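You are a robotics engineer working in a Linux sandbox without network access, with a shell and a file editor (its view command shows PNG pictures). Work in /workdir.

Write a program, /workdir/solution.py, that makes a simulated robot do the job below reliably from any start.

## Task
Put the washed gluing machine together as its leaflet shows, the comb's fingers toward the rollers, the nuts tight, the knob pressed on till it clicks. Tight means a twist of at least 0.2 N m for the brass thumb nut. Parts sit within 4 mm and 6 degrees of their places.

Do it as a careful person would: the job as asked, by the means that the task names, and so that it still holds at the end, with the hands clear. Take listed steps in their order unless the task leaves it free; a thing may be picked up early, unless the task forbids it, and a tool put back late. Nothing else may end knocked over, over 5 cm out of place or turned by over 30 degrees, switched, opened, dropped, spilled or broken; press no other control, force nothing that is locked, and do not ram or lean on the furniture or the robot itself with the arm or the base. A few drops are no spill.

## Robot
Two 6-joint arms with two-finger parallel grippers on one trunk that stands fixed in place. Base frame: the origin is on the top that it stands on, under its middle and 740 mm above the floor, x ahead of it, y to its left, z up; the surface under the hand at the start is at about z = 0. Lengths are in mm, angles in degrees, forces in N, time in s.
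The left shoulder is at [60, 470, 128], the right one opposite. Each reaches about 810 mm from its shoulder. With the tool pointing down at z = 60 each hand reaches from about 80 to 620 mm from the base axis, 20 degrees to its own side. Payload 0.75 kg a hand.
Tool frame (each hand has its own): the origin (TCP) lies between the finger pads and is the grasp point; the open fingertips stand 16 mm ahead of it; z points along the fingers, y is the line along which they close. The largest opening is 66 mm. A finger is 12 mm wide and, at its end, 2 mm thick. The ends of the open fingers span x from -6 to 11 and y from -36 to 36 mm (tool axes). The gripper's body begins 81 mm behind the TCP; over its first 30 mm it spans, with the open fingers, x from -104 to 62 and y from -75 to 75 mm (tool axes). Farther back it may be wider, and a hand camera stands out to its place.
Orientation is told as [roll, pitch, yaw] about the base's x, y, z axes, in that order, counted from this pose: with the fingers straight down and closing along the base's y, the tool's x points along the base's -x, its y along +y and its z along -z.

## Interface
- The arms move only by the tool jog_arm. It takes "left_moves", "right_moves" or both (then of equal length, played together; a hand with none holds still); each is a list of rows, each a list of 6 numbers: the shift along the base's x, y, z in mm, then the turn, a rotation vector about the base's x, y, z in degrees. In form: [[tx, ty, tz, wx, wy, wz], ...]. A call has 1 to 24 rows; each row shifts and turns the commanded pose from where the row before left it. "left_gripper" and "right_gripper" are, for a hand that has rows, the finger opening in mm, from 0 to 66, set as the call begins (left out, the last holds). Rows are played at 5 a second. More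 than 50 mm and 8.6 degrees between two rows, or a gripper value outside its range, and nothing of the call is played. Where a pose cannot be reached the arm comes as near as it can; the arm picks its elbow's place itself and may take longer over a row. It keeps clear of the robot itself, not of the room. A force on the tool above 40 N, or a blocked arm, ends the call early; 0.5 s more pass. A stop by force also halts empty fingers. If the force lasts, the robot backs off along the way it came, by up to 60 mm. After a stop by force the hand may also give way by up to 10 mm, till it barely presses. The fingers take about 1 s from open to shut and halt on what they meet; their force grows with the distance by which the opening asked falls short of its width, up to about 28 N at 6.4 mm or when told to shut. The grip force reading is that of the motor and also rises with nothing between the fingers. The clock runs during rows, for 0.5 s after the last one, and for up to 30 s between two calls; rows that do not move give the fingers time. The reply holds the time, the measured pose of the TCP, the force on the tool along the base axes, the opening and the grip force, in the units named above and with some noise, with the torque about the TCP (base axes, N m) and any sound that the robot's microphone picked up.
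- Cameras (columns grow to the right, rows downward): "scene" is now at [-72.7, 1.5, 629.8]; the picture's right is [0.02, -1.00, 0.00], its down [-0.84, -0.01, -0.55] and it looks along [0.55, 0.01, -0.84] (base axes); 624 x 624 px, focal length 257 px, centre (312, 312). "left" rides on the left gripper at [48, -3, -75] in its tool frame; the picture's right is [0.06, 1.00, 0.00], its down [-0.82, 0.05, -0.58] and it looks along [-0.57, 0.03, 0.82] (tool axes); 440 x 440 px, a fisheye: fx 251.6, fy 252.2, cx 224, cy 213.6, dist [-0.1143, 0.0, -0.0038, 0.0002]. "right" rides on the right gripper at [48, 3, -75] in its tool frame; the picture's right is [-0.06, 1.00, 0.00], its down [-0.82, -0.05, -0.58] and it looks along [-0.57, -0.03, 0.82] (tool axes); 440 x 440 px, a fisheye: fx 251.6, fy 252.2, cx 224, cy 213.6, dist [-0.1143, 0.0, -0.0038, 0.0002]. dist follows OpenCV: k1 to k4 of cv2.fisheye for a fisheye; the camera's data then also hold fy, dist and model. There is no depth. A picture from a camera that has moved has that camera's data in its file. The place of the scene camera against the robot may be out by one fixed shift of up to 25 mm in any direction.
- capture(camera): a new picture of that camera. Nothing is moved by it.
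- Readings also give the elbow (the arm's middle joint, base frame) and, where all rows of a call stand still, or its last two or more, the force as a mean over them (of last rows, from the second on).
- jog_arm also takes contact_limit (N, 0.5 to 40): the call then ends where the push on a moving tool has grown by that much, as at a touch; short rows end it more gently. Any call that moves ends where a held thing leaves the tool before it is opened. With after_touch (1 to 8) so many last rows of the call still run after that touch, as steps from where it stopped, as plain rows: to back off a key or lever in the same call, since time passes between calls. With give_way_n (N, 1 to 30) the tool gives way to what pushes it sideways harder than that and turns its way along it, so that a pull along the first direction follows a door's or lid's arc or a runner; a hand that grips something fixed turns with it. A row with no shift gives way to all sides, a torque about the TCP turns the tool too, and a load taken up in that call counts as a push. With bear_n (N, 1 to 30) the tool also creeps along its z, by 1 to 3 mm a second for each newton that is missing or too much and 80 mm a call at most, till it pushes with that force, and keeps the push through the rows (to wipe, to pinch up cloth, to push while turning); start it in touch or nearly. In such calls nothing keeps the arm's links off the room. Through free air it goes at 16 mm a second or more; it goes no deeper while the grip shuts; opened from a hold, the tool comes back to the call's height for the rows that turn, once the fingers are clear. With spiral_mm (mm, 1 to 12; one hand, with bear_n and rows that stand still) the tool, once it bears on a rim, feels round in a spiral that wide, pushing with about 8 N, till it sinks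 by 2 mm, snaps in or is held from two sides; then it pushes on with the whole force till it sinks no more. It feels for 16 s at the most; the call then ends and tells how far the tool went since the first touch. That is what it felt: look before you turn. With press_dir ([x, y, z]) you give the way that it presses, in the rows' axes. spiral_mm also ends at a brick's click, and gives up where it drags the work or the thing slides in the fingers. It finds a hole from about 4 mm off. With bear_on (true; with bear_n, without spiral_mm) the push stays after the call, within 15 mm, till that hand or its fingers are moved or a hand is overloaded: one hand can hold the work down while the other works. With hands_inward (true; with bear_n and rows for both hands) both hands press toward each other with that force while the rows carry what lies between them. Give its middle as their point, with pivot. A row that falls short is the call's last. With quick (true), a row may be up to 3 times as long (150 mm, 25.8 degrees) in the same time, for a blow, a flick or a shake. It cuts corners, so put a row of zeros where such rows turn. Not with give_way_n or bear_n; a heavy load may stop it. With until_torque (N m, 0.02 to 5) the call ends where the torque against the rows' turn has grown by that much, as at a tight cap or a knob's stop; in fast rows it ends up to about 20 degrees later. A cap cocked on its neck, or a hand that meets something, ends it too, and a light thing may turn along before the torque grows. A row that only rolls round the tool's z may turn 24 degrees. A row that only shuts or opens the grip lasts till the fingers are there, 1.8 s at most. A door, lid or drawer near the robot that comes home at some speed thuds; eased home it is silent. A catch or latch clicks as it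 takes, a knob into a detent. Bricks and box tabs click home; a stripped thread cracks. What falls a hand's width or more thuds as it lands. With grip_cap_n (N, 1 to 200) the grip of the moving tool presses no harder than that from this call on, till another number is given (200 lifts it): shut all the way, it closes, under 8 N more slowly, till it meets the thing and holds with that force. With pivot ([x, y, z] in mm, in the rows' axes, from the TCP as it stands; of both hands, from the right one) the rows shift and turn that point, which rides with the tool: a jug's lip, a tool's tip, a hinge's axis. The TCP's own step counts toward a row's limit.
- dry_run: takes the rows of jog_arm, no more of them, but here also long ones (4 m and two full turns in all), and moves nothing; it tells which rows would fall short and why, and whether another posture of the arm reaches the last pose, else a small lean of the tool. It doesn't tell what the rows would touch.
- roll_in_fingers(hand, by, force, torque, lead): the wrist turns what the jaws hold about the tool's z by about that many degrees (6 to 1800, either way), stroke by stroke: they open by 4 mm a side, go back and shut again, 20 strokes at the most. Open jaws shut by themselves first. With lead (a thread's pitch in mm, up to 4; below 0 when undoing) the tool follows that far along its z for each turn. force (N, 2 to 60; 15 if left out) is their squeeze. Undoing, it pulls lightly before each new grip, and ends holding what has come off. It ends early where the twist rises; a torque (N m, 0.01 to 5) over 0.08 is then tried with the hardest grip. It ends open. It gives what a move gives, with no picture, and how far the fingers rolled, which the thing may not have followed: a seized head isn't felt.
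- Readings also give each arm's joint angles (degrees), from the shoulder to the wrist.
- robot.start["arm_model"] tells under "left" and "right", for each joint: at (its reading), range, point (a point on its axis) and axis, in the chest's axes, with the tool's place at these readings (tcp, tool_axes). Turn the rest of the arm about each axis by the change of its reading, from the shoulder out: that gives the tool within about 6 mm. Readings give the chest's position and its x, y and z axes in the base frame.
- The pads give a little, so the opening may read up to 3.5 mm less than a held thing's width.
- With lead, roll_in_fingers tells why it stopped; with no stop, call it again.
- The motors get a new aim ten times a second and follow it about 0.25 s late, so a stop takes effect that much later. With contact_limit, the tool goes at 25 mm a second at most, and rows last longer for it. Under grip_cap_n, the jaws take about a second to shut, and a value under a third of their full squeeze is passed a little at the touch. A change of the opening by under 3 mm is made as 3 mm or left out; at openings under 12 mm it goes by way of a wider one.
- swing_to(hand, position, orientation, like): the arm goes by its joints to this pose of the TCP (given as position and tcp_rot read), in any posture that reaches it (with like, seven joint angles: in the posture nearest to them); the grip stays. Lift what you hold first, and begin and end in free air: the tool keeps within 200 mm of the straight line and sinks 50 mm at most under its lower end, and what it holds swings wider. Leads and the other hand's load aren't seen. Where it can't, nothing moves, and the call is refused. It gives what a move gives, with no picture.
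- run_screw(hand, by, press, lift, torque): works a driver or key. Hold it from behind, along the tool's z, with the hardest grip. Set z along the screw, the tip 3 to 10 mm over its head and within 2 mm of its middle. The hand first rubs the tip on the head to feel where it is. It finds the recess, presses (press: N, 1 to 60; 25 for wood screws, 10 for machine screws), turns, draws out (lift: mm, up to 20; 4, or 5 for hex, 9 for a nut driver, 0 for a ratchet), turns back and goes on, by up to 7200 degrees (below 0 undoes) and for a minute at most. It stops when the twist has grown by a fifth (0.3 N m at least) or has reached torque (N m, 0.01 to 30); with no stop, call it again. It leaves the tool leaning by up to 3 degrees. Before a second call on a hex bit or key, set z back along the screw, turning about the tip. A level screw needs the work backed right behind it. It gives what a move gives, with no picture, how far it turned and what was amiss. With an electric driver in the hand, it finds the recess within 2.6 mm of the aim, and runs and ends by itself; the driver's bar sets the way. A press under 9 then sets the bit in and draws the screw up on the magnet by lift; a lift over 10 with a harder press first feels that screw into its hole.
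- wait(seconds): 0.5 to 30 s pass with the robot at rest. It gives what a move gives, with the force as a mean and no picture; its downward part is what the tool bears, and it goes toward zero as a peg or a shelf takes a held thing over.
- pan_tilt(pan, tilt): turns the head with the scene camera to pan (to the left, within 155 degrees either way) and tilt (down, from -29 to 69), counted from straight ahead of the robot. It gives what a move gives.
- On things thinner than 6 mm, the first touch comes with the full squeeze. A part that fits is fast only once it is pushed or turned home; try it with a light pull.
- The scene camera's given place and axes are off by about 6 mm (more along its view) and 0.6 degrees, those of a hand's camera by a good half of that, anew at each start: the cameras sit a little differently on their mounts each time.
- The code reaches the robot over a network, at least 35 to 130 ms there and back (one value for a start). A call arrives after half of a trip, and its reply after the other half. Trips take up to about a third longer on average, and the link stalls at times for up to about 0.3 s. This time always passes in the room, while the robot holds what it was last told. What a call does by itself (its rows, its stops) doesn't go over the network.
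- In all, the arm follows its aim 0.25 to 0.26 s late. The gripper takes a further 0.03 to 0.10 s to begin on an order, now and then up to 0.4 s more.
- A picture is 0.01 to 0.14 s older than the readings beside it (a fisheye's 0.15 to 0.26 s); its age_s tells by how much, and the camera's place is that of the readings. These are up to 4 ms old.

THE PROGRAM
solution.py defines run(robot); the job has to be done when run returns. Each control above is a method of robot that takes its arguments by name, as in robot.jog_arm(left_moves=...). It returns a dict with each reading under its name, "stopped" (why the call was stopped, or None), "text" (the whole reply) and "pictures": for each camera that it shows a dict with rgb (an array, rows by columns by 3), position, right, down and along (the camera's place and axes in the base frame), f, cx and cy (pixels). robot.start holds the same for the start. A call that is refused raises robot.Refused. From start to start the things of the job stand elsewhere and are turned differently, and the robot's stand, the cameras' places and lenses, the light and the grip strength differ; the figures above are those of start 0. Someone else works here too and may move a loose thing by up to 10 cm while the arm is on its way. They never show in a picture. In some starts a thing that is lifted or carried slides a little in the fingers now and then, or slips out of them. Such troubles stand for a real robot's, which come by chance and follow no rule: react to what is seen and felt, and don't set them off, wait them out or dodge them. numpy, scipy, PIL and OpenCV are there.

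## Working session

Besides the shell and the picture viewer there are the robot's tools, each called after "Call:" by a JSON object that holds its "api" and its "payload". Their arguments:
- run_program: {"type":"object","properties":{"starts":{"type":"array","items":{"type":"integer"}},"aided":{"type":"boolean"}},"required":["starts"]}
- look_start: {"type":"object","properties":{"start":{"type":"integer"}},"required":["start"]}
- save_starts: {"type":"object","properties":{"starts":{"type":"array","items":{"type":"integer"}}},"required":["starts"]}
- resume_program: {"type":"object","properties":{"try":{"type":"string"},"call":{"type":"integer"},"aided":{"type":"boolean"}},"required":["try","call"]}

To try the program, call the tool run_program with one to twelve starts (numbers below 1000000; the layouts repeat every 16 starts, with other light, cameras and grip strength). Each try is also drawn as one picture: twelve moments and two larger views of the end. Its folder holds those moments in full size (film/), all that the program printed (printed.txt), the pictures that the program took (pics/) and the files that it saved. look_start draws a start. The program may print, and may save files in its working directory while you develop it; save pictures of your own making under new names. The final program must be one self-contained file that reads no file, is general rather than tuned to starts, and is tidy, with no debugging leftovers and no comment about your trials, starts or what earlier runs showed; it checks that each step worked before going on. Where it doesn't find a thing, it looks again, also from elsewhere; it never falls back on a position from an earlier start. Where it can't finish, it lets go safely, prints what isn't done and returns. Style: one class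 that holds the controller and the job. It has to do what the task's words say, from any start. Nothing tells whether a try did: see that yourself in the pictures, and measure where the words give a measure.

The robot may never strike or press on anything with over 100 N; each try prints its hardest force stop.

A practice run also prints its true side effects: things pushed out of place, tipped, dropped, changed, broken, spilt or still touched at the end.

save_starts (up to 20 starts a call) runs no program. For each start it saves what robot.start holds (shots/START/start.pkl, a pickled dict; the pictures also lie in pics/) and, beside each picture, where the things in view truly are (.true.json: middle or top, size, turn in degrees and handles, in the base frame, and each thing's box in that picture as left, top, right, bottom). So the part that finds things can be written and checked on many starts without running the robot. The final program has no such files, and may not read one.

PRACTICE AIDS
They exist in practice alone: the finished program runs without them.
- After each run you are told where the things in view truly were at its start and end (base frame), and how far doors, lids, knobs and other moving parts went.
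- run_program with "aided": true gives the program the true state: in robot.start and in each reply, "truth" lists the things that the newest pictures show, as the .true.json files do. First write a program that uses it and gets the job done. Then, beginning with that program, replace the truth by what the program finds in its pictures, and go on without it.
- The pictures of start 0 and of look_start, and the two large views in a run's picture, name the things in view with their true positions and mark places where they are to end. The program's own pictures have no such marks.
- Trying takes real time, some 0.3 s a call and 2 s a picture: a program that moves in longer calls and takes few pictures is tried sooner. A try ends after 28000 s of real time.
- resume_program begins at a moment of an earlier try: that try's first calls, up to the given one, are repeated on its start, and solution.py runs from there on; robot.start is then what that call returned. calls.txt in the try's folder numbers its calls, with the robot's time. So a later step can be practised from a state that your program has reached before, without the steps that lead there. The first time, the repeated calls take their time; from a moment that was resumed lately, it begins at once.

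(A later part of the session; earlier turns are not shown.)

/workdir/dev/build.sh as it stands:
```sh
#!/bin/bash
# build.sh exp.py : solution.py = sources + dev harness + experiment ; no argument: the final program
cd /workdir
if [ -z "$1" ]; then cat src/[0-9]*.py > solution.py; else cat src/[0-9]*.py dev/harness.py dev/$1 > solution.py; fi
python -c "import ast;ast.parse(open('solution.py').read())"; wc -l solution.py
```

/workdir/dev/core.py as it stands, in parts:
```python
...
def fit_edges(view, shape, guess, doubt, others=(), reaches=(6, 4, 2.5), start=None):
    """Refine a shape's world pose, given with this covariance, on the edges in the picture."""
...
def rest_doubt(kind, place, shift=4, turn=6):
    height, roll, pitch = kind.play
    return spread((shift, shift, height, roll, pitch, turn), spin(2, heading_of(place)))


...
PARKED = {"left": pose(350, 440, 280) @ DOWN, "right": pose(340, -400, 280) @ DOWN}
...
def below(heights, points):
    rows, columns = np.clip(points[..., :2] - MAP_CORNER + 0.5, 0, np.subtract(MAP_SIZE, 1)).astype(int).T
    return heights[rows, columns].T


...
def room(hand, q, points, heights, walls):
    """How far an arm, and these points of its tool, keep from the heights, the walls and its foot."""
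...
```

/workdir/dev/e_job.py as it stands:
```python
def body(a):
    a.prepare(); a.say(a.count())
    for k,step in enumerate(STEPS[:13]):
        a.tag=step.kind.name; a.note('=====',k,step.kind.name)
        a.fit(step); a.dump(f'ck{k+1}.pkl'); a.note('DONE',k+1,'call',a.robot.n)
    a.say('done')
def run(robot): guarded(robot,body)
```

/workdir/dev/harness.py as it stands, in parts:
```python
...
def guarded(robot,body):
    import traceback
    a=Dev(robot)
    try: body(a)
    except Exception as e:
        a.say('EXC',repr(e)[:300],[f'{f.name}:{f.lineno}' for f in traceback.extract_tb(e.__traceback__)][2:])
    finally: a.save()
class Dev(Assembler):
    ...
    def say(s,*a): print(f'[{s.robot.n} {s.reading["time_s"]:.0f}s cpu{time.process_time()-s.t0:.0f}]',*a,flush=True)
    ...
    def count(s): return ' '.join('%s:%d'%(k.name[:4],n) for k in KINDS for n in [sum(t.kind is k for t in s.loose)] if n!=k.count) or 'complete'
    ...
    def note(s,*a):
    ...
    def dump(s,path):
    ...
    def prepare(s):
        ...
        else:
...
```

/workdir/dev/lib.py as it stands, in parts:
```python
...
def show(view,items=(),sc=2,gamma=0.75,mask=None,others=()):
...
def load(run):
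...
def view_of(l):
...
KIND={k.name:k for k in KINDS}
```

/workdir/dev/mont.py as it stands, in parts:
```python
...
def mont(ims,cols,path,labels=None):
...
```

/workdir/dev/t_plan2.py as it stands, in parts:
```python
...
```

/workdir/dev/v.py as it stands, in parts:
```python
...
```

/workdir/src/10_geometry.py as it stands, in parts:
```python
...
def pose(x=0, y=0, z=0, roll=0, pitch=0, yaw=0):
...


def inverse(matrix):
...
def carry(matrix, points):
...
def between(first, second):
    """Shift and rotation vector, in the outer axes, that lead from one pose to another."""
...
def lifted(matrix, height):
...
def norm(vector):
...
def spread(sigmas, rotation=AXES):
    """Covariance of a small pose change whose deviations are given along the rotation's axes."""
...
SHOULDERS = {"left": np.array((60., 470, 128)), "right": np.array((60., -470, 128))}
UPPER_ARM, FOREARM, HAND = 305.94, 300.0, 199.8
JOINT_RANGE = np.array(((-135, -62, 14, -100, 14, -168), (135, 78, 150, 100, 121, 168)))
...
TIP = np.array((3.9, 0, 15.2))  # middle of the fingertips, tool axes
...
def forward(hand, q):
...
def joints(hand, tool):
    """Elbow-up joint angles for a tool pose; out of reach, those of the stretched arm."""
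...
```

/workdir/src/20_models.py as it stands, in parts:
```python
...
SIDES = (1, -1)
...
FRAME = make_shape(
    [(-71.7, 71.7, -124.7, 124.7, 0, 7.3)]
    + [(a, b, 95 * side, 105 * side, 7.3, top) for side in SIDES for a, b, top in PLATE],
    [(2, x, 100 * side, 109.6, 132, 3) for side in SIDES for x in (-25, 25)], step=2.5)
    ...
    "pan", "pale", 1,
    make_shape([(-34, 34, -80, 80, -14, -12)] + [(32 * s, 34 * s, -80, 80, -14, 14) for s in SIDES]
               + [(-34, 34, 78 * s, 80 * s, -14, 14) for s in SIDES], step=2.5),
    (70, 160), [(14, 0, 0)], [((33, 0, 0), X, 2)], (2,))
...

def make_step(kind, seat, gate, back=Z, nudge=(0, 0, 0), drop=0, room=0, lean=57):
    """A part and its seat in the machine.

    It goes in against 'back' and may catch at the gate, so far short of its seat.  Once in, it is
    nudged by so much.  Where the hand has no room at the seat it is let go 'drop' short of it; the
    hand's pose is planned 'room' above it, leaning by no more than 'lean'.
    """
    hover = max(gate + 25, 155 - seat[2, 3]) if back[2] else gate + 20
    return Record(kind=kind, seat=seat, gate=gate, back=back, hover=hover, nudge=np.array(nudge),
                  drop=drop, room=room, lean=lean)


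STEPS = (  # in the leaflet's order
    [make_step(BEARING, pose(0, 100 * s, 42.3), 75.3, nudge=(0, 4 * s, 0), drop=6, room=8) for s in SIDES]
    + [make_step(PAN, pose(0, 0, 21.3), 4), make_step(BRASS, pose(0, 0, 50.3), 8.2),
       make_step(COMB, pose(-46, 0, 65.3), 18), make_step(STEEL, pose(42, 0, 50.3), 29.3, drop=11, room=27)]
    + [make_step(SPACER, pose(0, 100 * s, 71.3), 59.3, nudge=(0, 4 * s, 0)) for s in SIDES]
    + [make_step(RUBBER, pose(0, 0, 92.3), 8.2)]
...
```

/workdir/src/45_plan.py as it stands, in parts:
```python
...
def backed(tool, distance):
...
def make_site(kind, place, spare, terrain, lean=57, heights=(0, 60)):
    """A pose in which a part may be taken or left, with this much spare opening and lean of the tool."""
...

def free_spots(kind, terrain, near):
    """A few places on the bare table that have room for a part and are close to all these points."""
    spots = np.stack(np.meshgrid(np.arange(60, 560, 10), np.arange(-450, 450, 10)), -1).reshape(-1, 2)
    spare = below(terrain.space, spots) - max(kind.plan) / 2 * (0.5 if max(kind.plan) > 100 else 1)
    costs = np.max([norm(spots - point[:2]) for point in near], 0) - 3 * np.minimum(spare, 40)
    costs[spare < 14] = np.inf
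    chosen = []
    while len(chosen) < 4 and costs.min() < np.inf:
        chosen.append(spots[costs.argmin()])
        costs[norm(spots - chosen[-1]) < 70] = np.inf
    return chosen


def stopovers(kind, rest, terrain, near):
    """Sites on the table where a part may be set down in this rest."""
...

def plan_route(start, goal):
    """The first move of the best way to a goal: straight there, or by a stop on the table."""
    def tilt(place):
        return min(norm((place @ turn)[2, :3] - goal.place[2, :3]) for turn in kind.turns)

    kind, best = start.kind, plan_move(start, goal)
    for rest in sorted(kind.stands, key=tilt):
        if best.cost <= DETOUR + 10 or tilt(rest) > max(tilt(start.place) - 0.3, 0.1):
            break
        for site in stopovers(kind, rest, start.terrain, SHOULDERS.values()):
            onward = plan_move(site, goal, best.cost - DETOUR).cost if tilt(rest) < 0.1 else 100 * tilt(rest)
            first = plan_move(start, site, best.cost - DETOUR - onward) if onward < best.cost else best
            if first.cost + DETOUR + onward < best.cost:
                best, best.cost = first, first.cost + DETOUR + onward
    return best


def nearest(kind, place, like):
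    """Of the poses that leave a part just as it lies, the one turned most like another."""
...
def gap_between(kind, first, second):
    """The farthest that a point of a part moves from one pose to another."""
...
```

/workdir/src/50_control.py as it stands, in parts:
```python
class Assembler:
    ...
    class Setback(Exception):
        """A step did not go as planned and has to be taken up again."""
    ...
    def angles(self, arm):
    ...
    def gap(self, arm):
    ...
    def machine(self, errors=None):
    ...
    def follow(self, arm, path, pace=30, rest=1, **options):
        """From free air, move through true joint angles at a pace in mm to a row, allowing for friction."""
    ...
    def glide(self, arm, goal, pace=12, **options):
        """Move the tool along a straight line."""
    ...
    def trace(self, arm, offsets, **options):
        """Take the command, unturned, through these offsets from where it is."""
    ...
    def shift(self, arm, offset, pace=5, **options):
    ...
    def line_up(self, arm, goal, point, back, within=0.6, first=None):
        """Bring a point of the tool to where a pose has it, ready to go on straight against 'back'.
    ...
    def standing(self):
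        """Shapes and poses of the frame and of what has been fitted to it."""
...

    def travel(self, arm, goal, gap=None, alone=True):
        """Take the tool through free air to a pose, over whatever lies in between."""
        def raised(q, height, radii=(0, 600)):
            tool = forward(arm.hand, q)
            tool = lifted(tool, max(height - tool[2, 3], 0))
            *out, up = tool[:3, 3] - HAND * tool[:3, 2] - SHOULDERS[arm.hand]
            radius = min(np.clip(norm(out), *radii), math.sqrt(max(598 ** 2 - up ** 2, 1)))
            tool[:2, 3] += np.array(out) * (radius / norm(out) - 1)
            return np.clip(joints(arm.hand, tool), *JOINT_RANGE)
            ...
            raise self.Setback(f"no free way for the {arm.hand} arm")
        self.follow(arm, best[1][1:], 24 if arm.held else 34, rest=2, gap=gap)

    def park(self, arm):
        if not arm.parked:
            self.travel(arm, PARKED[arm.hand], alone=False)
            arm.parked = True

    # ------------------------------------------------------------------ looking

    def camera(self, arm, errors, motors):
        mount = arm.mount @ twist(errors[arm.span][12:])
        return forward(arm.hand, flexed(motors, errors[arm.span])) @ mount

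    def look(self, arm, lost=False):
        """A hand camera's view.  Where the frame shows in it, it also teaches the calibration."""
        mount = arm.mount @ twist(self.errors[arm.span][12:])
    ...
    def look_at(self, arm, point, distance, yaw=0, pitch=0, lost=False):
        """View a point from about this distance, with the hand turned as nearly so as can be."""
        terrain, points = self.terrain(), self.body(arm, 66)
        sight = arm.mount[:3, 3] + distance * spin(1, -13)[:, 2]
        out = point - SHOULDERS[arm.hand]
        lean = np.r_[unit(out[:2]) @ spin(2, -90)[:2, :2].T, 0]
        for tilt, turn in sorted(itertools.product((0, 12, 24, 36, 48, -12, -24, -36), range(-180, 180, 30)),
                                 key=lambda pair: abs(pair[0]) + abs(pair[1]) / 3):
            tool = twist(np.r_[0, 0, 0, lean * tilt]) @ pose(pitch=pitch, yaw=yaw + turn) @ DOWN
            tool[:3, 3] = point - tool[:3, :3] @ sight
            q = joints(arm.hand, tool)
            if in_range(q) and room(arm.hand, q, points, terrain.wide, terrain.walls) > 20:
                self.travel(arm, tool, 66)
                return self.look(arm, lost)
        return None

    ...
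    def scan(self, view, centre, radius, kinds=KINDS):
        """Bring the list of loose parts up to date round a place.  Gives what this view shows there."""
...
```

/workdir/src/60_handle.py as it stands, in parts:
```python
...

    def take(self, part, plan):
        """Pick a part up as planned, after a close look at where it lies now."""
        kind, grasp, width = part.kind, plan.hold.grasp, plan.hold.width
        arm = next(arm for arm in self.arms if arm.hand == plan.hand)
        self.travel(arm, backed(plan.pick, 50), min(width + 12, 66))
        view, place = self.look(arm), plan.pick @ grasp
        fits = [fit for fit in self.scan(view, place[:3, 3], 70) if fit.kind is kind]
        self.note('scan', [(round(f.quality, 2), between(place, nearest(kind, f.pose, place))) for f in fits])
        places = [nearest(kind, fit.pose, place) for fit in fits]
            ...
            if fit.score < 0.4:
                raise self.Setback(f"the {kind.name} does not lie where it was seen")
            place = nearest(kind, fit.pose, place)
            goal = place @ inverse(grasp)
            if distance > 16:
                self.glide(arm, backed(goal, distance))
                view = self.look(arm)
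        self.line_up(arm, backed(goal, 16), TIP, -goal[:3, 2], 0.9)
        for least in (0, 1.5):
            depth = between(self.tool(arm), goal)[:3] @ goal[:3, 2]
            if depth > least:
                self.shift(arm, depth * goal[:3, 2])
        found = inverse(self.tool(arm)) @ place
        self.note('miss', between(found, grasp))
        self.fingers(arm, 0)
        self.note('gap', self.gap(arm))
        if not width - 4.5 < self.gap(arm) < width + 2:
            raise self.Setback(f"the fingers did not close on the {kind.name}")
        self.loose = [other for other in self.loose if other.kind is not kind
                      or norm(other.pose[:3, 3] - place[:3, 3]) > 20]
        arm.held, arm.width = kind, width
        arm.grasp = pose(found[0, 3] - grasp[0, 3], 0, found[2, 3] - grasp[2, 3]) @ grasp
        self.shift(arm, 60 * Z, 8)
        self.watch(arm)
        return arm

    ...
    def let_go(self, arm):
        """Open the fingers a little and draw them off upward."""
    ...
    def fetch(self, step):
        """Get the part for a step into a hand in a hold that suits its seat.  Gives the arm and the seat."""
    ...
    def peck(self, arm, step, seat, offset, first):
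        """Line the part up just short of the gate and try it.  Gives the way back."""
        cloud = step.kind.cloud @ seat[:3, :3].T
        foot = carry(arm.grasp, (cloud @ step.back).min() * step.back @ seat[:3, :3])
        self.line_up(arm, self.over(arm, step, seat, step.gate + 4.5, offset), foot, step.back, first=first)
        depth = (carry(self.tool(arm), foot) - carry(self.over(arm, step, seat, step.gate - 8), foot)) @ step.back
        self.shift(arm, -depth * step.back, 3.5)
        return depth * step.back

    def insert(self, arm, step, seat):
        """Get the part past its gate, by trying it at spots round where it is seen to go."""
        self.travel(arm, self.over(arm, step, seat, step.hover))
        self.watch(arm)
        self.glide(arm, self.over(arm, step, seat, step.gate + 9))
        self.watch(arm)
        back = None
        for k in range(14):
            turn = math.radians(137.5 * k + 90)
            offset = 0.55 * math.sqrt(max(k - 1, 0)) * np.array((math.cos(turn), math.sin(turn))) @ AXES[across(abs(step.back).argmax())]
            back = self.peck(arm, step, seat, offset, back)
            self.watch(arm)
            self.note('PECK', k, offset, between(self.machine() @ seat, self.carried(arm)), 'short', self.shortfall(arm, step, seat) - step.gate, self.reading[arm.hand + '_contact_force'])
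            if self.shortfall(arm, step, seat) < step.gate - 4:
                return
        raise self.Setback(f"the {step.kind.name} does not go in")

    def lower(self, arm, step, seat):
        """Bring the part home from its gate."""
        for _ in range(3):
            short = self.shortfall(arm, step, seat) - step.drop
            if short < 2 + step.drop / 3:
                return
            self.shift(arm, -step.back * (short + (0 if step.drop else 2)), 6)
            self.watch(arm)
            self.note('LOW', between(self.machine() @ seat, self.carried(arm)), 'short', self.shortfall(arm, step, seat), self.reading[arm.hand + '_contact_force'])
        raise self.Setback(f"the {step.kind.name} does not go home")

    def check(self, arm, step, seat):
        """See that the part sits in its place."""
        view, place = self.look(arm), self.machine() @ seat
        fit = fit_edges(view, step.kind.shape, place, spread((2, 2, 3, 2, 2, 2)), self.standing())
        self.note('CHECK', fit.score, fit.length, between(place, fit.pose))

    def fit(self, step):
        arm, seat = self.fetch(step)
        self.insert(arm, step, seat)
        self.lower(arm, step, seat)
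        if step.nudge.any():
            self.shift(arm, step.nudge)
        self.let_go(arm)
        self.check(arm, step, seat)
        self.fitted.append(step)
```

```bash
cd /workdir; cat > dev/n.sh <<'EOF'
#!/bin/bash
# n.sh run pattern [maxlines]: filtered notes
for d in /workdir/runs/$1*; do echo "== $(basename $d)"; grep -E "$2" $d/notes.txt | sed -E 's/^\[([0-9]+) [0-9]+s (L[-0-9]+)\]/\1 \2/; s/([0-9]\.[0-9])[0-9]/\1/g; s/ +/ /g; s/\[ /[/g; s/-0\.0/0/g; s/np.float64//g' | ${4:-head} -n ${3:-100} | cut -c1-150; done
EOF
chmod +x dev/n.sh; dev/n.sh 019 "PECK|LOW|CHECK|=====" 14; grep -A16 "2 pan" runs/019_start22/notes.txt | cut -c1-130; cd dev; python - <<'EOF'
from lib import *
D=load('019_start22'); print([i for i,l in enumerate(D['log']) if l['tag']=='pan'])
EOF
```

```text
== 019_start19
0 L-1 ===== 0 bearing
25 L5 PECK 0 [0.0 0.0 0.0] [0.9 -0.2 71.7 -0.8 -4.0 0.1] short -2.2 [-0.2, 0.0, 8.6]
29 L6 PECK 1 [0.0 0.0 0.0] [-1.9 -0.5 67.7 -0.1 -0.1 0] short -7.4 [0.0, -1.2, 1.8]
31 L7 LOW [-0.5 0.0 8.0 -0.3 -0.3 0.6] short 8.2 [1.0, -0.9, 1.3]
35 L8 CHECK 0.7 102.6 [-0.4 -0.2 -0.2 -0.2 0 -0.1]
35 L8 ===== 1 bearing
54 L14 PECK 0 [0.0 0.0 0.0] [-0.3 0.0 68.0 0.1 -0.7 -0.2] short -7.0 [0.8, 0.1, 1.4]
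56 L15 LOW [-0.2 0.0 5.9 0.2 -0.9 -0.9] short 6.2 [0.3, -0.9, 5.3]
60 L16 CHECK 0.5 43.3 [0 -0.5 -0.4 0.4 0.1 0.8]
60 L16 ===== 2 pan
83 L22 PECK 0 [0.0 0.0 0.0] [0.0 0 2.6 2.1 -0.2 0.4] short 1.8 [0.3, 0.8, 4.0]
87 L23 PECK 1 [0.0 0.0 0.0] [2.0 1.1 2.9 3.5 -0.4 0] short 4.2 [0.2, 0.2, 7.7]
92 L24 PECK 2 [0.5 0.0 0.0] [0.9 3.4 2.6 2.1 0.2 0.4] short 1.8 [0.8, 0.8, 11.3]
99 L25 PECK 3 [-0.6 0.4 0.0] [1.4 1.4 2.8 1.0 0.8 1.3] short 0.8 [-0.7, 0.2, 9.1]
== 019_start22
0 L-1 ===== 0 bearing
20 L5 PECK 0 [0.0 0.0 0.0] [0.5 -0.6 73.8 -0.4 0.0 -0.3] short -1.3 [-1.0, 1.7, 13.1]
23 L6 PECK 1 [0.0 0.0 0.0] [0.0 -0.1 73.3 -0.3 0.0 -0.4] short -1.9 [-0.7, 1.6, 14.4]
26 L7 PECK 2 [0.5 0.0 0.0] [0.2 -0.5 73.4 -0.4 0.1 -0.6] short -1.7 [-1.8, 2.7, 13.0]
30 L8 PECK 3 [-0.6 0.4 0.0] [-0.5 -0.1 68.1 0 0.3 -0.7] short -7.0 [-0.5, 0.6, 0.8]
32 L9 LOW [-0.4 -0.1 6.6 -0.2 0.2 -1.4] short 6.7 [1.8, -0.3, 4.8]
36 L10 CHECK 0.6 77.0 [-0.6 -0.2 -0.3 0.7 0 0]
36 L10 ===== 1 bearing
56 L16 PECK 0 [0.0 0.0 0.0] [-0.6 0 68.2 -0.1 0.4 0.3] short -6.8 [-0.6, 0.6, 2.1]
58 L17 LOW [-0.2 0 5.7 -0.6 -0.3 -0.3] short 5.9 [-0.8, 2.1, 2.0]
62 L18 CHECK 0.7 93.6 [-0.5 0.1 0.2 -0.3 0 0.1]
62 L18 ===== 2 pan
86 L24 PECK 0 [0.0 0.0 0.0] [0.6 -0.8 3.1 -0.9 -0.3 0.2] short 0.6 [-0.4, 2.1, 5.8]
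90 L25 PECK 1 [0.0 0.0 0.0] [0.4 -0.7 1.1 0.1 0.0 -0.1] short -2.6 [1.2, 1.9, 10.8]
== 019_start28
0 L-1 ===== 0 bearing
23 L5 PECK 0 [0.0 0.0 0.0] [-0.6 0.0 68.4 0.4 -0.3 0.2] short -6.7 [-0.1, 1.6, 1.1]
25 L6 LOW [-0.3 0 8.5 0.2 -0.3 0.4] short 8.7 [1.4, 0.2, 1.3]
29 L7 CHECK 0.6 54.0 [0.4 0.0 1.8 -0.1 0 -0.9]
29 L7 ===== 1 bearing
49 L13 PECK 0 [0.0 0.0 0.0] [0.1 -0.3 68.3 -0.1 -0.8 0.7] short -6.7 [0.3, 0.4, 1.4]
51 L14 LOW [0.3 -0.1 8.1 0.6 -0.4 1.1] short 8.3 [0.8, 1.8, 1.6]
55 L15 CHECK 0.6 39.7 [0.0 -0.6 1.6 -0.1 -0.2 0.5]
55 L15 ===== 2 pan
80 L21 PECK 0 [0.0 0.0 0.0] [0.3 1.0 1.4 -0.3 0.2 -0.1] short -1.9 [0.2, 0.2, 5.6]
84 L22 PECK 1 [0.0 0.0 0.0] [0.7 1.9 1.1 -0.4 0.1 -0.1] short -2.1 [-0.9, -0.4, 9.4]
87 L23 PECK 2 [0.5 0.0 0.0] [1.1 2.2 1.4 -0.4 0.1 0.0] short -1.8 [-1.4, 0.4, 7.3]
93 L24 PECK 3 [-0.6 0.4 0.0] [1.1 3.8 2.1 1.1 -0.1 0] short 0 [-0.3, 1.1, 13.1]
97 L25 PECK 4 [0.1 -0.9 0.0] [0.4 0 1.0 -0.3 -0.1 0] short -2.4 [0.1, 1.9, 11.6]
[62 103s L18] ===== 2 pan
[62 103s L18] PLAN pan left 1.49 True [453.86  52.15   7.91] tool z [ 0.16 -0.13 -0.98] x [-0.30  0.94 -0.17]
[66 118s L19] scan [(np.float64(1.59), array([-4.90,  1.94, -6.22, -1.18,  6.37, -0.53]))]
[66 118s L19] refit 0.74 [ 0.01 -0.00 -0.01 -0.02 -0.01 -0.01]
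[68 122s L20] refit 0.78 [ 0.75  0.18 -0.35  0.13 -0.44  0.00]
[71 128s L20] line_up 3 [-0.31 -1.04  0.55] [ 0.52  0.18 -0.12]
[73 131s L20] miss [-0.54  1.46 -0.05 -0.20 -0.77 -0.10]
[74 132s L20] gap 1.4
[76 134s L21] hold 0.69 188 [ 0.39  0.45 -0.38 -0.54  0.17  0.04] frame 0.73 285
[78 139s L22] hold 0.69 204 [ 0.39 -0.25  2.78  0.89  0.24 -0.25] frame 0.87 94
[80 142s L23] hold 0.77 317 [-0.12 -0.29 -0.54  0.89  0.05  0.02] frame 0.84 128
[84 150s L23] line_up 4 [ 0.15 -0.63  1.06] [-0.46 -0.15 -0.13]
[86 152s L24] hold 0.82 316 [-0.15  0.00 -0.21 -0.11 -1.00  0.05] frame 0.73 180
[86 152s L24] PECK 0 [0.00 0.00 0.00] [ 0.69 -0.83  3.11 -0.96 -0.35  0.23] short 0.66 [-0.4, 2.1, 5.8]
[88 156s L24] line_up 2 [ 0.29 -0.38  0.69] [-0.11 -0.21  0.21]
[90 158s L25] hold 0.82 318 [ 0.02  0.04 -0.03  0.02  0.19 -0.03] frame 0.69 178
[90 158s L25] PECK 1 [0.00 0.00 0.00] [ 0.44 -0.73  1.11  0.13  0.05 -0.10] short -2.68 [1.2, 1.9, 10.8]
[19, 20, 21, 22, 23, 24, 25, 26, 27, 28, 29, 30, 31, 32, 33, 34, 35, 36, 37]
```

```bash
cd /workdir/dev; python v.py 019_start22 "[19,20,21,23,25,10]" 1.25 3 "(0,330,0,440)"
```

```text
(no output)
```

View /tmp/a.png

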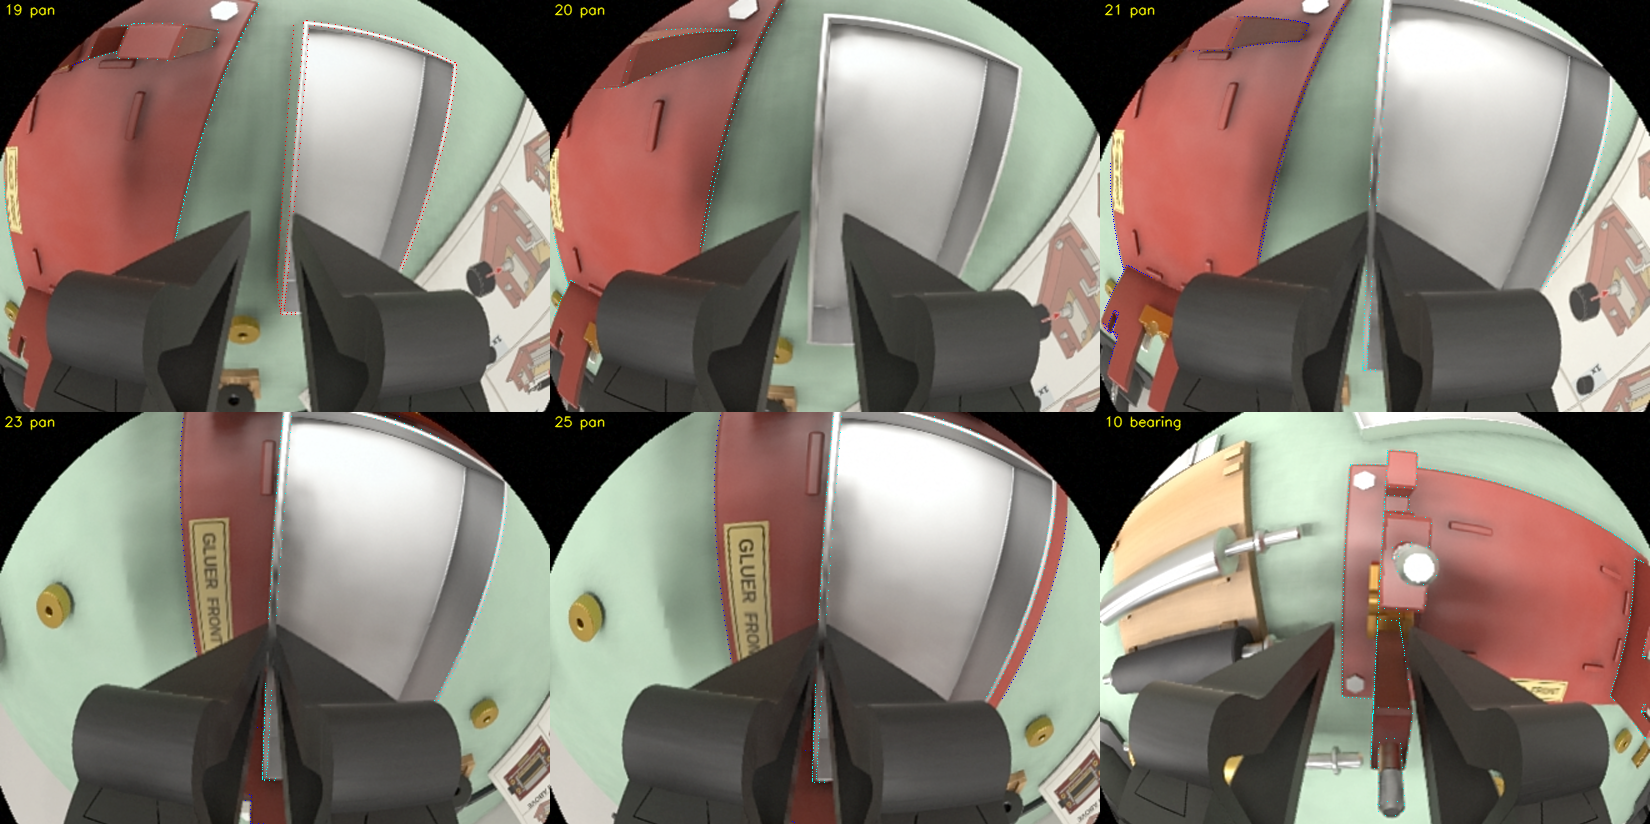

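```bash
cd /workdir; python - <<'EOF'
p='/workdir/src/20_models.py'; s=open(p).read()
s=s.replace("[(32 * s, 34 * s, -80, 80, -14, 14) for s in SIDES]\n               + [(-34, 34, 78 * s, 80 * s, -14, 14) for s in SIDES]","[(32 * s, 34 * s, -80, 80, -12, 14) for s in SIDES]\n               + [(-32, 32, 78 * s, 80 * s, -12, 14) for s in SIDES]")
open(p,'w').write(s)
p='/workdir/src/60_handle.py'; s=open(p).read()
s=s.replace("step.gate - 8), foot)","max(step.gate - 8, -3)), foot)").replace("seat) < step.gate - 4:","seat) < max(step.gate - 4, 4.5):").replace("if short < 2 + step.drop / 3:","if short < 3 + step.drop / 4:")
open(p,'w').write(s)
open('/workdir/dev/e_job.py','w').write('''def body(a):
    a.prepare(); a.say(a.count())
    for k,step in enumerate(STEPS[:13]):
        a.tag=step.kind.name; a.note('=====',k,step.kind.name)
        a.fit(step); a.dump(f'ck{k+1}.pkl'); a.note('DONE',k+1,'call',a.robot.n)
    a.say('done')
def run(robot): guarded(robot,body)
''')
EOF
dev/build.sh e_job.py
```

```text
1503 solution.py
```

Call:
{"api": "run_program", "payload": {"starts": [19,22,28]}}

```text
start 19: the program ran to its end; ended at 247 s after 142 calls; force stops 0; side effects: gl comb is still touched; picture: runs/020_start19/film.png
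truly, at the start (base frame, mm): 
truly, at the end (base frame, mm): 
[0 0s cpu0] complete
[142 246s cpu19] EXC Setback('no free way for the left arm') ['fit:1424', 'fetch:1365', 'set_down:1333', 'travel:1118']

start 22: the program ran to its end; ended at 7 s after 3 calls; force stops 0; side effects: none; picture: runs/020_start22/film.png
truly, at the start (base frame, mm): 
truly, at the end (base frame, mm): 
[0 0s cpu0] complete
[3 7s cpu2] EXC Setback('the bearing does not lie where it was seen') ['fit:1424', 'fetch:1362', 'take:1282']

start 28: the program ran to its end; ended at 11 s after 5 calls; force stops 0; side effects: none; picture: runs/020_start28/film.png
truly, at the start (base frame, mm): 
truly, at the end (base frame, mm): 
[0 0s cpu0] complete
[5 11s cpu3] EXC Setback('the bearing does not lie where it was seen') ['fit:1424', 'fetch:1362', 'take:1282']
```

```bash
cd /workdir; dev/n.sh 020 "PECK|LOW|CHECK|=====|PLAN" 14 tail
```

```text
== 020_start19
79 L21 PECK 0 [0.0 0.0 0.0] [0.0 -0.7 4.1 0.7 -0.2 0] short 1.3 [0.6, 1.8, 3.0]
83 L22 PECK 1 [0.0 0.0 0.0] [0.9 0.8 1.1 -0.4 0 -0.3] short -2.1 [0.3, -0.5, 7.5]
86 L23 CHECK 0.7 357.1 [0.7 1.6 1.0 0.0 -0.4 -0.3]
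86 L23 ===== 3 brass roller
86 L23 PLAN brass roller left 0.7 True [163.3 218.5 34.2] tool z [0.0 -0.1 -0.9] x [-0.2 0.9 -0.1]
105 L29 PECK 0 [0.0 0.0 0.0] [-0.2 0.3 5.1 -0.6 -0.4 0.5] short -1.4 [3.2, -3.1, 7.4]
112 L30 PECK 1 [0.0 0.0 0.0] [0.3 -1.9 5.7 -0.6 0 0.3] short -1.0 [0.5, -2.9, 8.9]
117 L31 PECK 2 [0.5 0.0 0.0] [0.0 0.3 4.9 -0.3 0.0 0.2] short -2.5 [-0.5, 2.9, 5.6]
124 L32 PECK 3 [-0.6 0.4 0.0] [-0.2 1.6 2.3 0.8 -0.1 0.2] short -4.1 [2.2, -2.7, 5.7]
126 L33 LOW [-0.4 1.6 2.4 0.9 -0.2 0.3] short 4.3 [0.5, -0.8, 10.0]
128 L34 LOW [0 1.1 1.5 0.3 -0.4 0.0] short 2.2 [-1.5, 3.6, 13.8]
131 L35 CHECK 0.8 211.6 [0.3 2.3 3.8 1.1 0.0 -0.2]
131 L35 ===== 4 comb
131 L35 PLAN comb left 34.0 False [404.8 225.1 5.8] tool z [-0.6 -0.2 -0.6] x [0.6 0.2 -0.7]
== 020_start22
0 L-1 ===== 0 bearing
0 L-1 PLAN bearing left 2.2 True [178.9 50.3 7.9] tool z [-0.1 0.0 -0.9] x [-0.9 0.1 0.1]
== 020_start28
0 L-1 ===== 0 bearing
0 L-1 PLAN bearing right 2.9 True [42.5 -243.5 7.8] tool z [0 0.1 -0.9] x [-0.5 0.8 0.1]
```

```bash
cd /workdir; tail -n 3 runs/020_start22/notes.txt runs/020_start28/notes.txt | cut -c1-200; cd dev; python - <<'EOF'
from lib import *
ims=[]
for run,i in (('020_start22',0),('020_start28',0),('020_start28',1),('020_start19',35),('020_start19',36),('020_start19',38)):
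    l=load(run)['log'][i]; v=view_of(l)
    items=[(FRAME,l['machine'])]+[(KIND[n].shape,T) for n,T in l['things']]
    if l['held']: items.append((KIND[l['held'][0]].shape,l['tool']@l.get('grasp',l['held'][1])))
    ims.append(show(v,items,1.25)[:420])
mont(ims,3,'/tmp/a.png',list('abcdef'))
EOF
```

```text
==> runs/020_start22/notes.txt <==
[0 0s L-1] PLAN bearing left 2.24 True [178.93  50.34   7.91] tool z [-0.15  0.02 -0.99] x [-0.98  0.14  0.16]
[3 7s L0] scan [(np.float64(1.79), array([-32.94,  69.85,  -1.32,  -0.08,   0.12,   9.35]))]
[3 7s L0] refit 0.02 [ 1.90 -0.31 -0.00  0.00  0.02 -0.10]

==> runs/020_start28/notes.txt <==
[3 8s L0] scan [(np.float64(1.71), array([-0.10, -0.75, -2.40, -0.14,  0.10, -0.63]))]
[3 8s L0] refit 0.84 [ 0.14 -0.21 -1.21 -0.23 -0.36  0.11]
[5 11s L1] refit 0.02 [-0.07  0.71  0.00  0.03 -0.05 -1.49]
```

View /tmp/a.png

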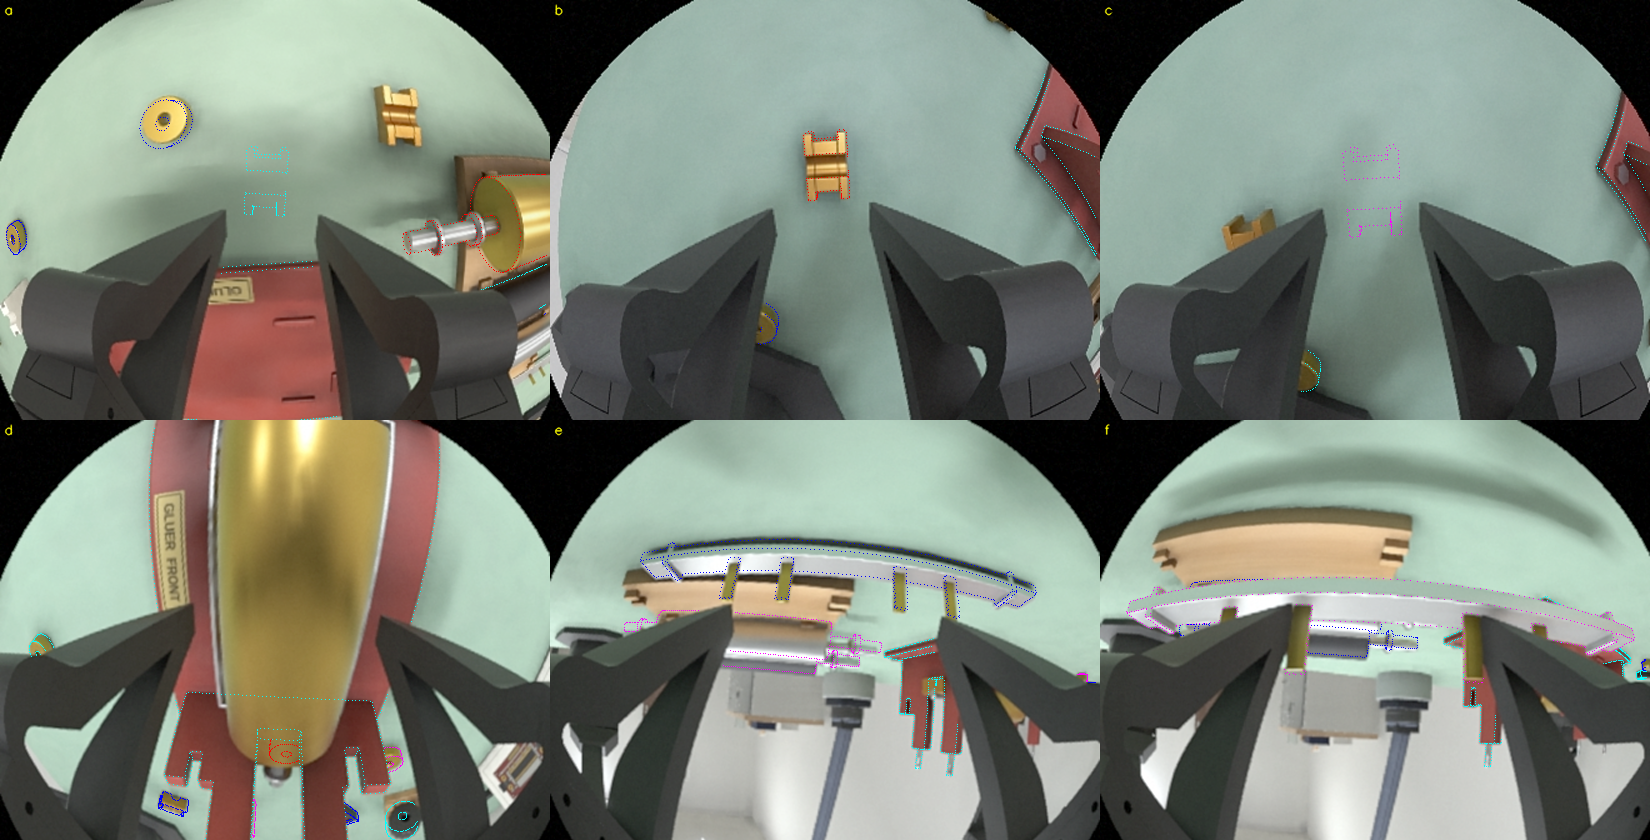

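```bash
cd /workdir; python - <<'EOF'
p='/workdir/src/20_models.py'; s=open(p).read()
s=s.replace("def make_step(kind, seat, gate, back=Z, nudge=(0, 0, 0), drop=0, room=0, lean=57):","def make_step(kind, seat, gate, back=Z, nudge=(0, 0, 0), drop=0, room=0, lean=57):")
open(p,'w').write(s)

p='/workdir/src/45_plan.py'; s=open(p).read()
a=s.index('def free_spots'); b=s.index('def plan_route')
s=s[:a]+'''def stopovers(start, rest):
    """Sites on the bare table for a part in this rest: between the arms, and near where it lies."""
    kind, terrain = start.kind, start.terrain
    spots = np.stack(np.meshgrid(np.arange(100, 560, 10), np.arange(-450, 450, 10)), -1).reshape(-1, 2)
    size = max(kind.plan) / 2
    spare = below(terrain.space, spots) - min(size, 25)
    usable = (spare > 14) & (below(terrain.walls, spots) > size + 70)
    reach = np.max([norm(spots - shoulder[:2]) for shoulder in SHOULDERS.values()], 0)
    for costs in [reach] * 4 + [norm(spots - start.place[:2, 3]) / 2] * 3:
        spot = spots[np.where(usable, costs - 3 * np.minimum(spare, size + 25), np.inf).argmin()]
        if not usable.any():
            break
        usable &= norm(spots - spot) > 60
        for yaw in (0,) if kind.axis == 2 and abs(rest[2, 2]) > 0.9 else range(0, 360, 30):
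            place = pose(*spot, yaw=yaw) @ rest
            if below(terrain.space, carry(place, kind.cloud)).min() > 14:
                yield make_site(kind, place, 12, terrain)


'''+s[b:]
s=s.replace("stopovers(kind, rest, start.terrain, SHOULDERS.values())","stopovers(start, rest)")
open(p,'w').write(s)

p='/workdir/src/50_control.py'; s=open(p).read()
s=s.replace('''                self.travel(arm, tool, 66)
                return self.look(arm, lost)
''','''                path = self.find_way(arm, tool, 66)
                if path is not None:
                    self.travel(arm, tool, 66, path)
                    return self.look(arm, lost)
''')
a=s.index('    def travel('); b=s.index('    # ------------------------------------------------------------------ looking')
s=s[:a]+'''    def find_way(self, arm, goal, gap=None):
        """A path of joint angles through free air to a pose, over whatever lies in between; or None."""
        def raised(q, height, radii=(0, 600)):
            tool = forward(arm.hand, q)
            tool = lifted(tool, max(height - carry(tool, points)[:, 2].min() - TIP[2], 0))
            *out, up = tool[:3, 3] - HAND * tool[:3, 2] - SHOULDERS[arm.hand]
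            radius = min(np.clip(norm(out), *radii), math.sqrt(max(598 ** 2 - up ** 2, 1)))
            tool[:2, 3] += np.array(out) * (radius / norm(out) - 1)
            return np.clip(joints(arm.hand, tool), *JOINT_RANGE)

        def rooms(path, heights):
            return np.array([room(arm.hand, q, points, heights, terrain.walls) for a, b in zip(path, path[1:])
                             for q in np.linspace(a, b, int(np.abs(b - a).max() / 1.5) + 2)])

        terrain = self.terrain()
        points = np.vstack([self.body(arm, g) for g in {self.gap(arm), self.gap(arm) if gap is None else gap}])
        start, end = self.angles(arm), joints(arm.hand, goal)
        ends = [rooms((q, q), terrain.wide)[0] for q in (start, end)]
        best = np.inf, None
        for radii, height in itertools.product(((0, 600), (300, 460), (370, 370), (290, 290)), (0, 100, 170, 210, 260)):
            path = [start, raised(start, height), raised(start, height, radii),
                    raised(end, height, radii), raised(end, height), end]
            lack = np.maximum(18 - rooms(path, terrain.wide), 0)
            best = min(best, (lack @ lack + height / 2, path), key=lambda pair: pair[0])
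            if lack.max() <= max(18 - min(ends), 0) < 12:
                break
        margins = rooms(best[1], terrain.tight)
        return best[1][1:] if margins.min() >= min(0, margins[0] - 3) else None

    def travel(self, arm, goal, gap=None, path=None):
        """Take the tool to a pose, with the other arm out of the way."""
        for other in self.arms:
            if other is not arm and goal is not PARKED[arm.hand]:
                self.park(other)
        path = path or self.find_way(arm, goal, gap)
        if path is None:
            raise self.Setback(f"no free way for the {arm.hand} arm")
        self.follow(arm, path, 24 if arm.held else 34, rest=2, gap=gap)
        arm.trim = np.zeros(6)

    def park(self, arm):
        if not arm.parked:
            self.travel(arm, PARKED[arm.hand])
            arm.parked = True

'''+s[b:]
open(p,'w').write(s)

p='/workdir/src/60_handle.py'; s=open(p).read()
a=s.index('    def take('); b=s.index('        for least in (0, 1.5):')
s=s[:a]+'''    def refit(self, view, kind, place):
        """The exact pose of a loose part that should be here."""
        fit = fit_edges(view, kind.shape, place, rest_doubt(kind, place, 3, 4), self.standing())
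        self.note('refit', fit.score, between(place, fit.pose))
        if fit.score < 0.4:
            raise self.Setback(f"the {kind.name} does not lie where it was seen")
        return nearest(kind, fit.pose, place)

    def take(self, part, plan):
        """Pick a part up as planned, after close looks at where it lies now."""
        kind, grasp, width = part.kind, plan.hold.grasp, plan.hold.width
        arm = next(arm for arm in self.arms if arm.hand == plan.hand)
        self.focus = part.pose[:3, 3]
        self.travel(arm, backed(plan.pick, 50), min(width + 12, 66))
        view, place = self.look(arm), plan.pick @ grasp
        fits = [fit for fit in self.scan(view, place[:3, 3], 70) if fit.kind is kind]
        self.note('scan', [(round(f.quality, 2), between(place, nearest(kind, f.pose, place))) for f in fits])
        places = [nearest(kind, fit.pose, place) for fit in fits]
        place = self.refit(view, kind, next((other for other in places if gap_between(kind, place, other) < 16), place))
        goal = place @ inverse(grasp)
        self.glide(arm, backed(goal, 20))
        for _ in range(3):
            self.line_up(arm, backed(goal, 16), TIP, -goal[:3, 2], 0.9)
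            place = self.refit(self.look(arm), kind, place)
            goal = place @ inverse(grasp)
            if norm(np.cross(carry(goal, TIP) - carry(self.tool(arm), TIP), goal[:3, 2])) < 1.4:
                break
'''+s[b:]
s=s.replace("arm.held, arm.width = kind, width","arm.held, arm.width, arm.origin = kind, width, place")
s=s.replace('''        self.shift(arm, -depth * step.back, 3.5)
''','''        self.shift(arm, -depth * step.back, 3.5)
        if step.kind.axis == 1 and step.back[2]:
            self.trace(arm, np.outer((3, 6, 7, 4, 1, -2, -5, -7, -7, -4, -1, 2, 2, 0), Y))
''')
a=s.index('    def check(')
s=s[:a]+'''    def check(self, arm, step, seat):
        """See that the part sits in its place."""
        place = self.machine() @ seat
        view = self.look(arm)
        if max(step.kind.plan) > 100:
            view = self.look_at(arm, place[:3, 3], 210, 0, -15) or view
        place = self.machine() @ seat
        fit = fit_edges(view, step.kind.shape, place, spread((1, 2, 3, 2, 2, 1)), self.standing())
        self.note('CHECK', fit.score, fit.length, between(place, fit.pose))

    def fit(self, step):
        arm, seat = self.fetch(step)
        self.insert(arm, step, seat)
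        self.lower(arm, step, seat)
        if step.nudge.any():
            self.shift(arm, step.nudge)
        self.let_go(arm)
        self.check(arm, step, seat)
        self.fitted.append(step)

    def recover(self):
        """After a setback: get the hands free and look again round where the work was."""
        for arm in self.arms:
            if not arm.parked:
                if arm.held:
                    raise RuntimeError('held')
                self.shift(arm, 30 * Z, 8)
                view = self.look_at(arm, self.focus, 260)
                if view:
                    self.scan(view, self.focus, 150)

    def do(self, step):
        for _ in range(6):
            try:
                return self.fit(step)
            except self.Setback as setback:
                self.say("Setback:", setback)
                self.recover()
        raise RuntimeError('gave up')
'''
open(p,'w').write(s)
EOF
sed -i 's/a.fit(step)/a.do(step)/' dev/e_job.py; dev/build.sh e_job.py; cd dev;  python t_plan2.py 19 22 2>&1 | sed 's/\.00//g' | grep -E "comb|\] \[.*\] \[.*\] \["
```

```text
1540 solution.py
  comb [405 225   6] 34.0 left [ 150 -200] [-0.70 -0.30 -0.70] [-0 -0.70 -0.70] 0.9s
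  comb [405 330   2] 31.5 left [100 190] [-0.70 -0.10 -0.70] [-0.70  0 -0.70] 0.8s
```

Call:
{"api": "run_program", "payload": {"starts": [19,22,28]}}

```text
start 19: the program ran to its end; ended at 139 s after 82 calls; force stops 0; side effects: gl pan is still touched; picture: runs/021_start19/film.png
truly, at the start (base frame, mm): 
truly, at the end (base frame, mm): 
[0 0s cpu0] complete
[82 139s cpu10] Setback: the pan does not go home
[82 139s cpu10] EXC RuntimeError('held') ['do:1467', 'recover:1455']

start 22: the program ran to its end; ended at 18 s after 9 calls; force stops 0; side effects: none; picture: runs/021_start22/film.png
truly, at the start (base frame, mm): 
truly, at the end (base frame, mm): 
[0 0s cpu0] complete
[9 18s cpu3] Setback: the left arm stopped: stopped in row 8 (left hand): the held thing left the tool; the commanded pose is now the measured one
[9 18s cpu3] EXC RuntimeError('held') ['do:1467', 'recover:1455']

start 28: the program ran to its end; ended at 170 s after 97 calls; force stops 0; side effects: gl pan is still touched; picture: runs/021_start28/film.png
truly, at the start (base frame, mm): 
truly, at the end (base frame, mm): 
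[0 0s cpu0] complete
[97 169s cpu14] Setback: the pan does not go home
[97 169s cpu14] EXC RuntimeError('held') ['do:1467', 'recover:1455']
```

```bash
cd /workdir; dev/n.sh 021 "PECK|LOW|CHECK|PLAN|set" 24 tail
```

```text
== 021_start19
0 L-1 PLAN bearing left 2.2 True [163.0 -54.5 7.7] tool z [0 -0.1 -0.9] x [-0.5 -0.8 0.1]
24 L5 PECK 0 [0.0 0.0 0.0] [-0.6 -0.2 67.0 -1.6 2.2 -0.1] short -7.3 [0.5, -0.9, 2.9]
26 L6 LOW [-0.3 -0.2 6.0 -1.7 1.1 0.0] short 6.6 [1.6, -0.5, 0.5]
30 L7 CHECK 0.6 90.3 [-0.5 0 0.0 -0.6 -0.6 0.2]
30 L7 PLAN bearing right 2.2 True [110.3 -228.6 7.8] tool z [0 -0.1 -0.9] x [-0.1 -0.9 0.1]
51 L13 PECK 0 [0.0 0.0 0.0] [0.5 0.1 68.1 0.5 -0.7 0.0] short -6.8 [-1.2, 0.1, 0.9]
53 L14 LOW [0.2 -0.5 6.9 0.0 -0.7 -2.1] short 7.1 [-0.8, -0.9, 5.3]
57 L15 CHECK 0.4 39.4 [0 0.0 0.5 0.2 0 0.3]
57 L15 PLAN pan right 0.6 True [471.3 -46.9 12.9] tool z [0.0 0.1 -0.9] x [-0.1 -0.9 -0.1]
76 L21 PECK 0 [0.0 0.0 0.0] [0.0 0.5 1.3 1.3 0.1 0.2] short -0.6 [-0.2, -0.3, 5.1]
78 L22 LOW [0.0 1.1 1.7 1.3 0.3 0.3] short 3.7 [-1.4, 0.3, 14.2]
80 L23 LOW [0.3 2.3 1.5 1.1 0.2 0.3] short 3.3 [-3.4, -2.3, 18.4]
82 L24 LOW [0.2 2.5 1.7 1.0 0.3 0.4] short 3.3 [-4.1, -5.0, 22.7]
== 021_start22
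0 L-1 PLAN bearing left 2.2 True [178.9 50.3 7.9] tool z [-0.1 0.0 -0.9] x [-0.9 0.1 0.1]
== 021_start28
0 L-1 PLAN bearing right 2.9 True [42.5 -243.5 7.8] tool z [0 0.1 -0.9] x [-0.5 0.8 0.1]
23 L5 PECK 0 [0.0 0.0 0.0] [-0.4 0.2 67.6 0.8 0.4 0.1] short -7.4 [-0.9, 0.8, 2.3]
25 L6 LOW [0 0 8.3 1.0 0.4 0.9] short 8.6 [1.4, 0.2, 1.3]
29 L7 CHECK 0.6 54.9 [0.3 -0.2 0.3 0.3 0.2 -0.3]
29 L7 PLAN bearing right 2.2 True [77.4 -80.3 7.7] tool z [0 0.1 -0.9] x [-0.4 0.9 0.1]
53 L13 PECK 0 [0.0 0.0 0.0] [-0.3 -0.1 68.1 -0.1 0.3 0.3] short -7.0 [0.8, -0.4, 1.4]
55 L14 LOW [-0.7 0.5 6.0 0 -0.2 0.4] short 6.1 [-0.5, -1.2, 6.0]
59 L15 CHECK 0.7 85.0 [-0.2 -0.6 0.4 0.0 -0.2 0.0]
59 L15 PLAN pan right 0.7 True [358.2 12.3 13.6] tool z [0.0 0.1 -0.9] x [0 -0.9 -0.1]
86 L22 PECK 0 [0.0 0.0 0.0] [0.0 0.8 2.8 1.2 0.2 0.2] short 0.6 [-0.5, 0.5, 6.7]
91 L23 PECK 1 [0.0 0.0 0.0] [0.9 0.5 2.3 1.2 0 0] short 0.1 [0.0, -0.6, 7.7]
93 L24 LOW [0.9 0.5 2.4 1.1 0.1 0] short 4.1 [-0.9, -2.4, 16.8]
95 L25 LOW [1.0 0.4 2.4 1.1 0.2 0] short 4.1 [-1.6, -3.5, 21.2]
97 L26 LOW [0.8 0.5 2.3 1.2 0.0 0] short 4.0 [-1.3, -5.8, 24.0]
```

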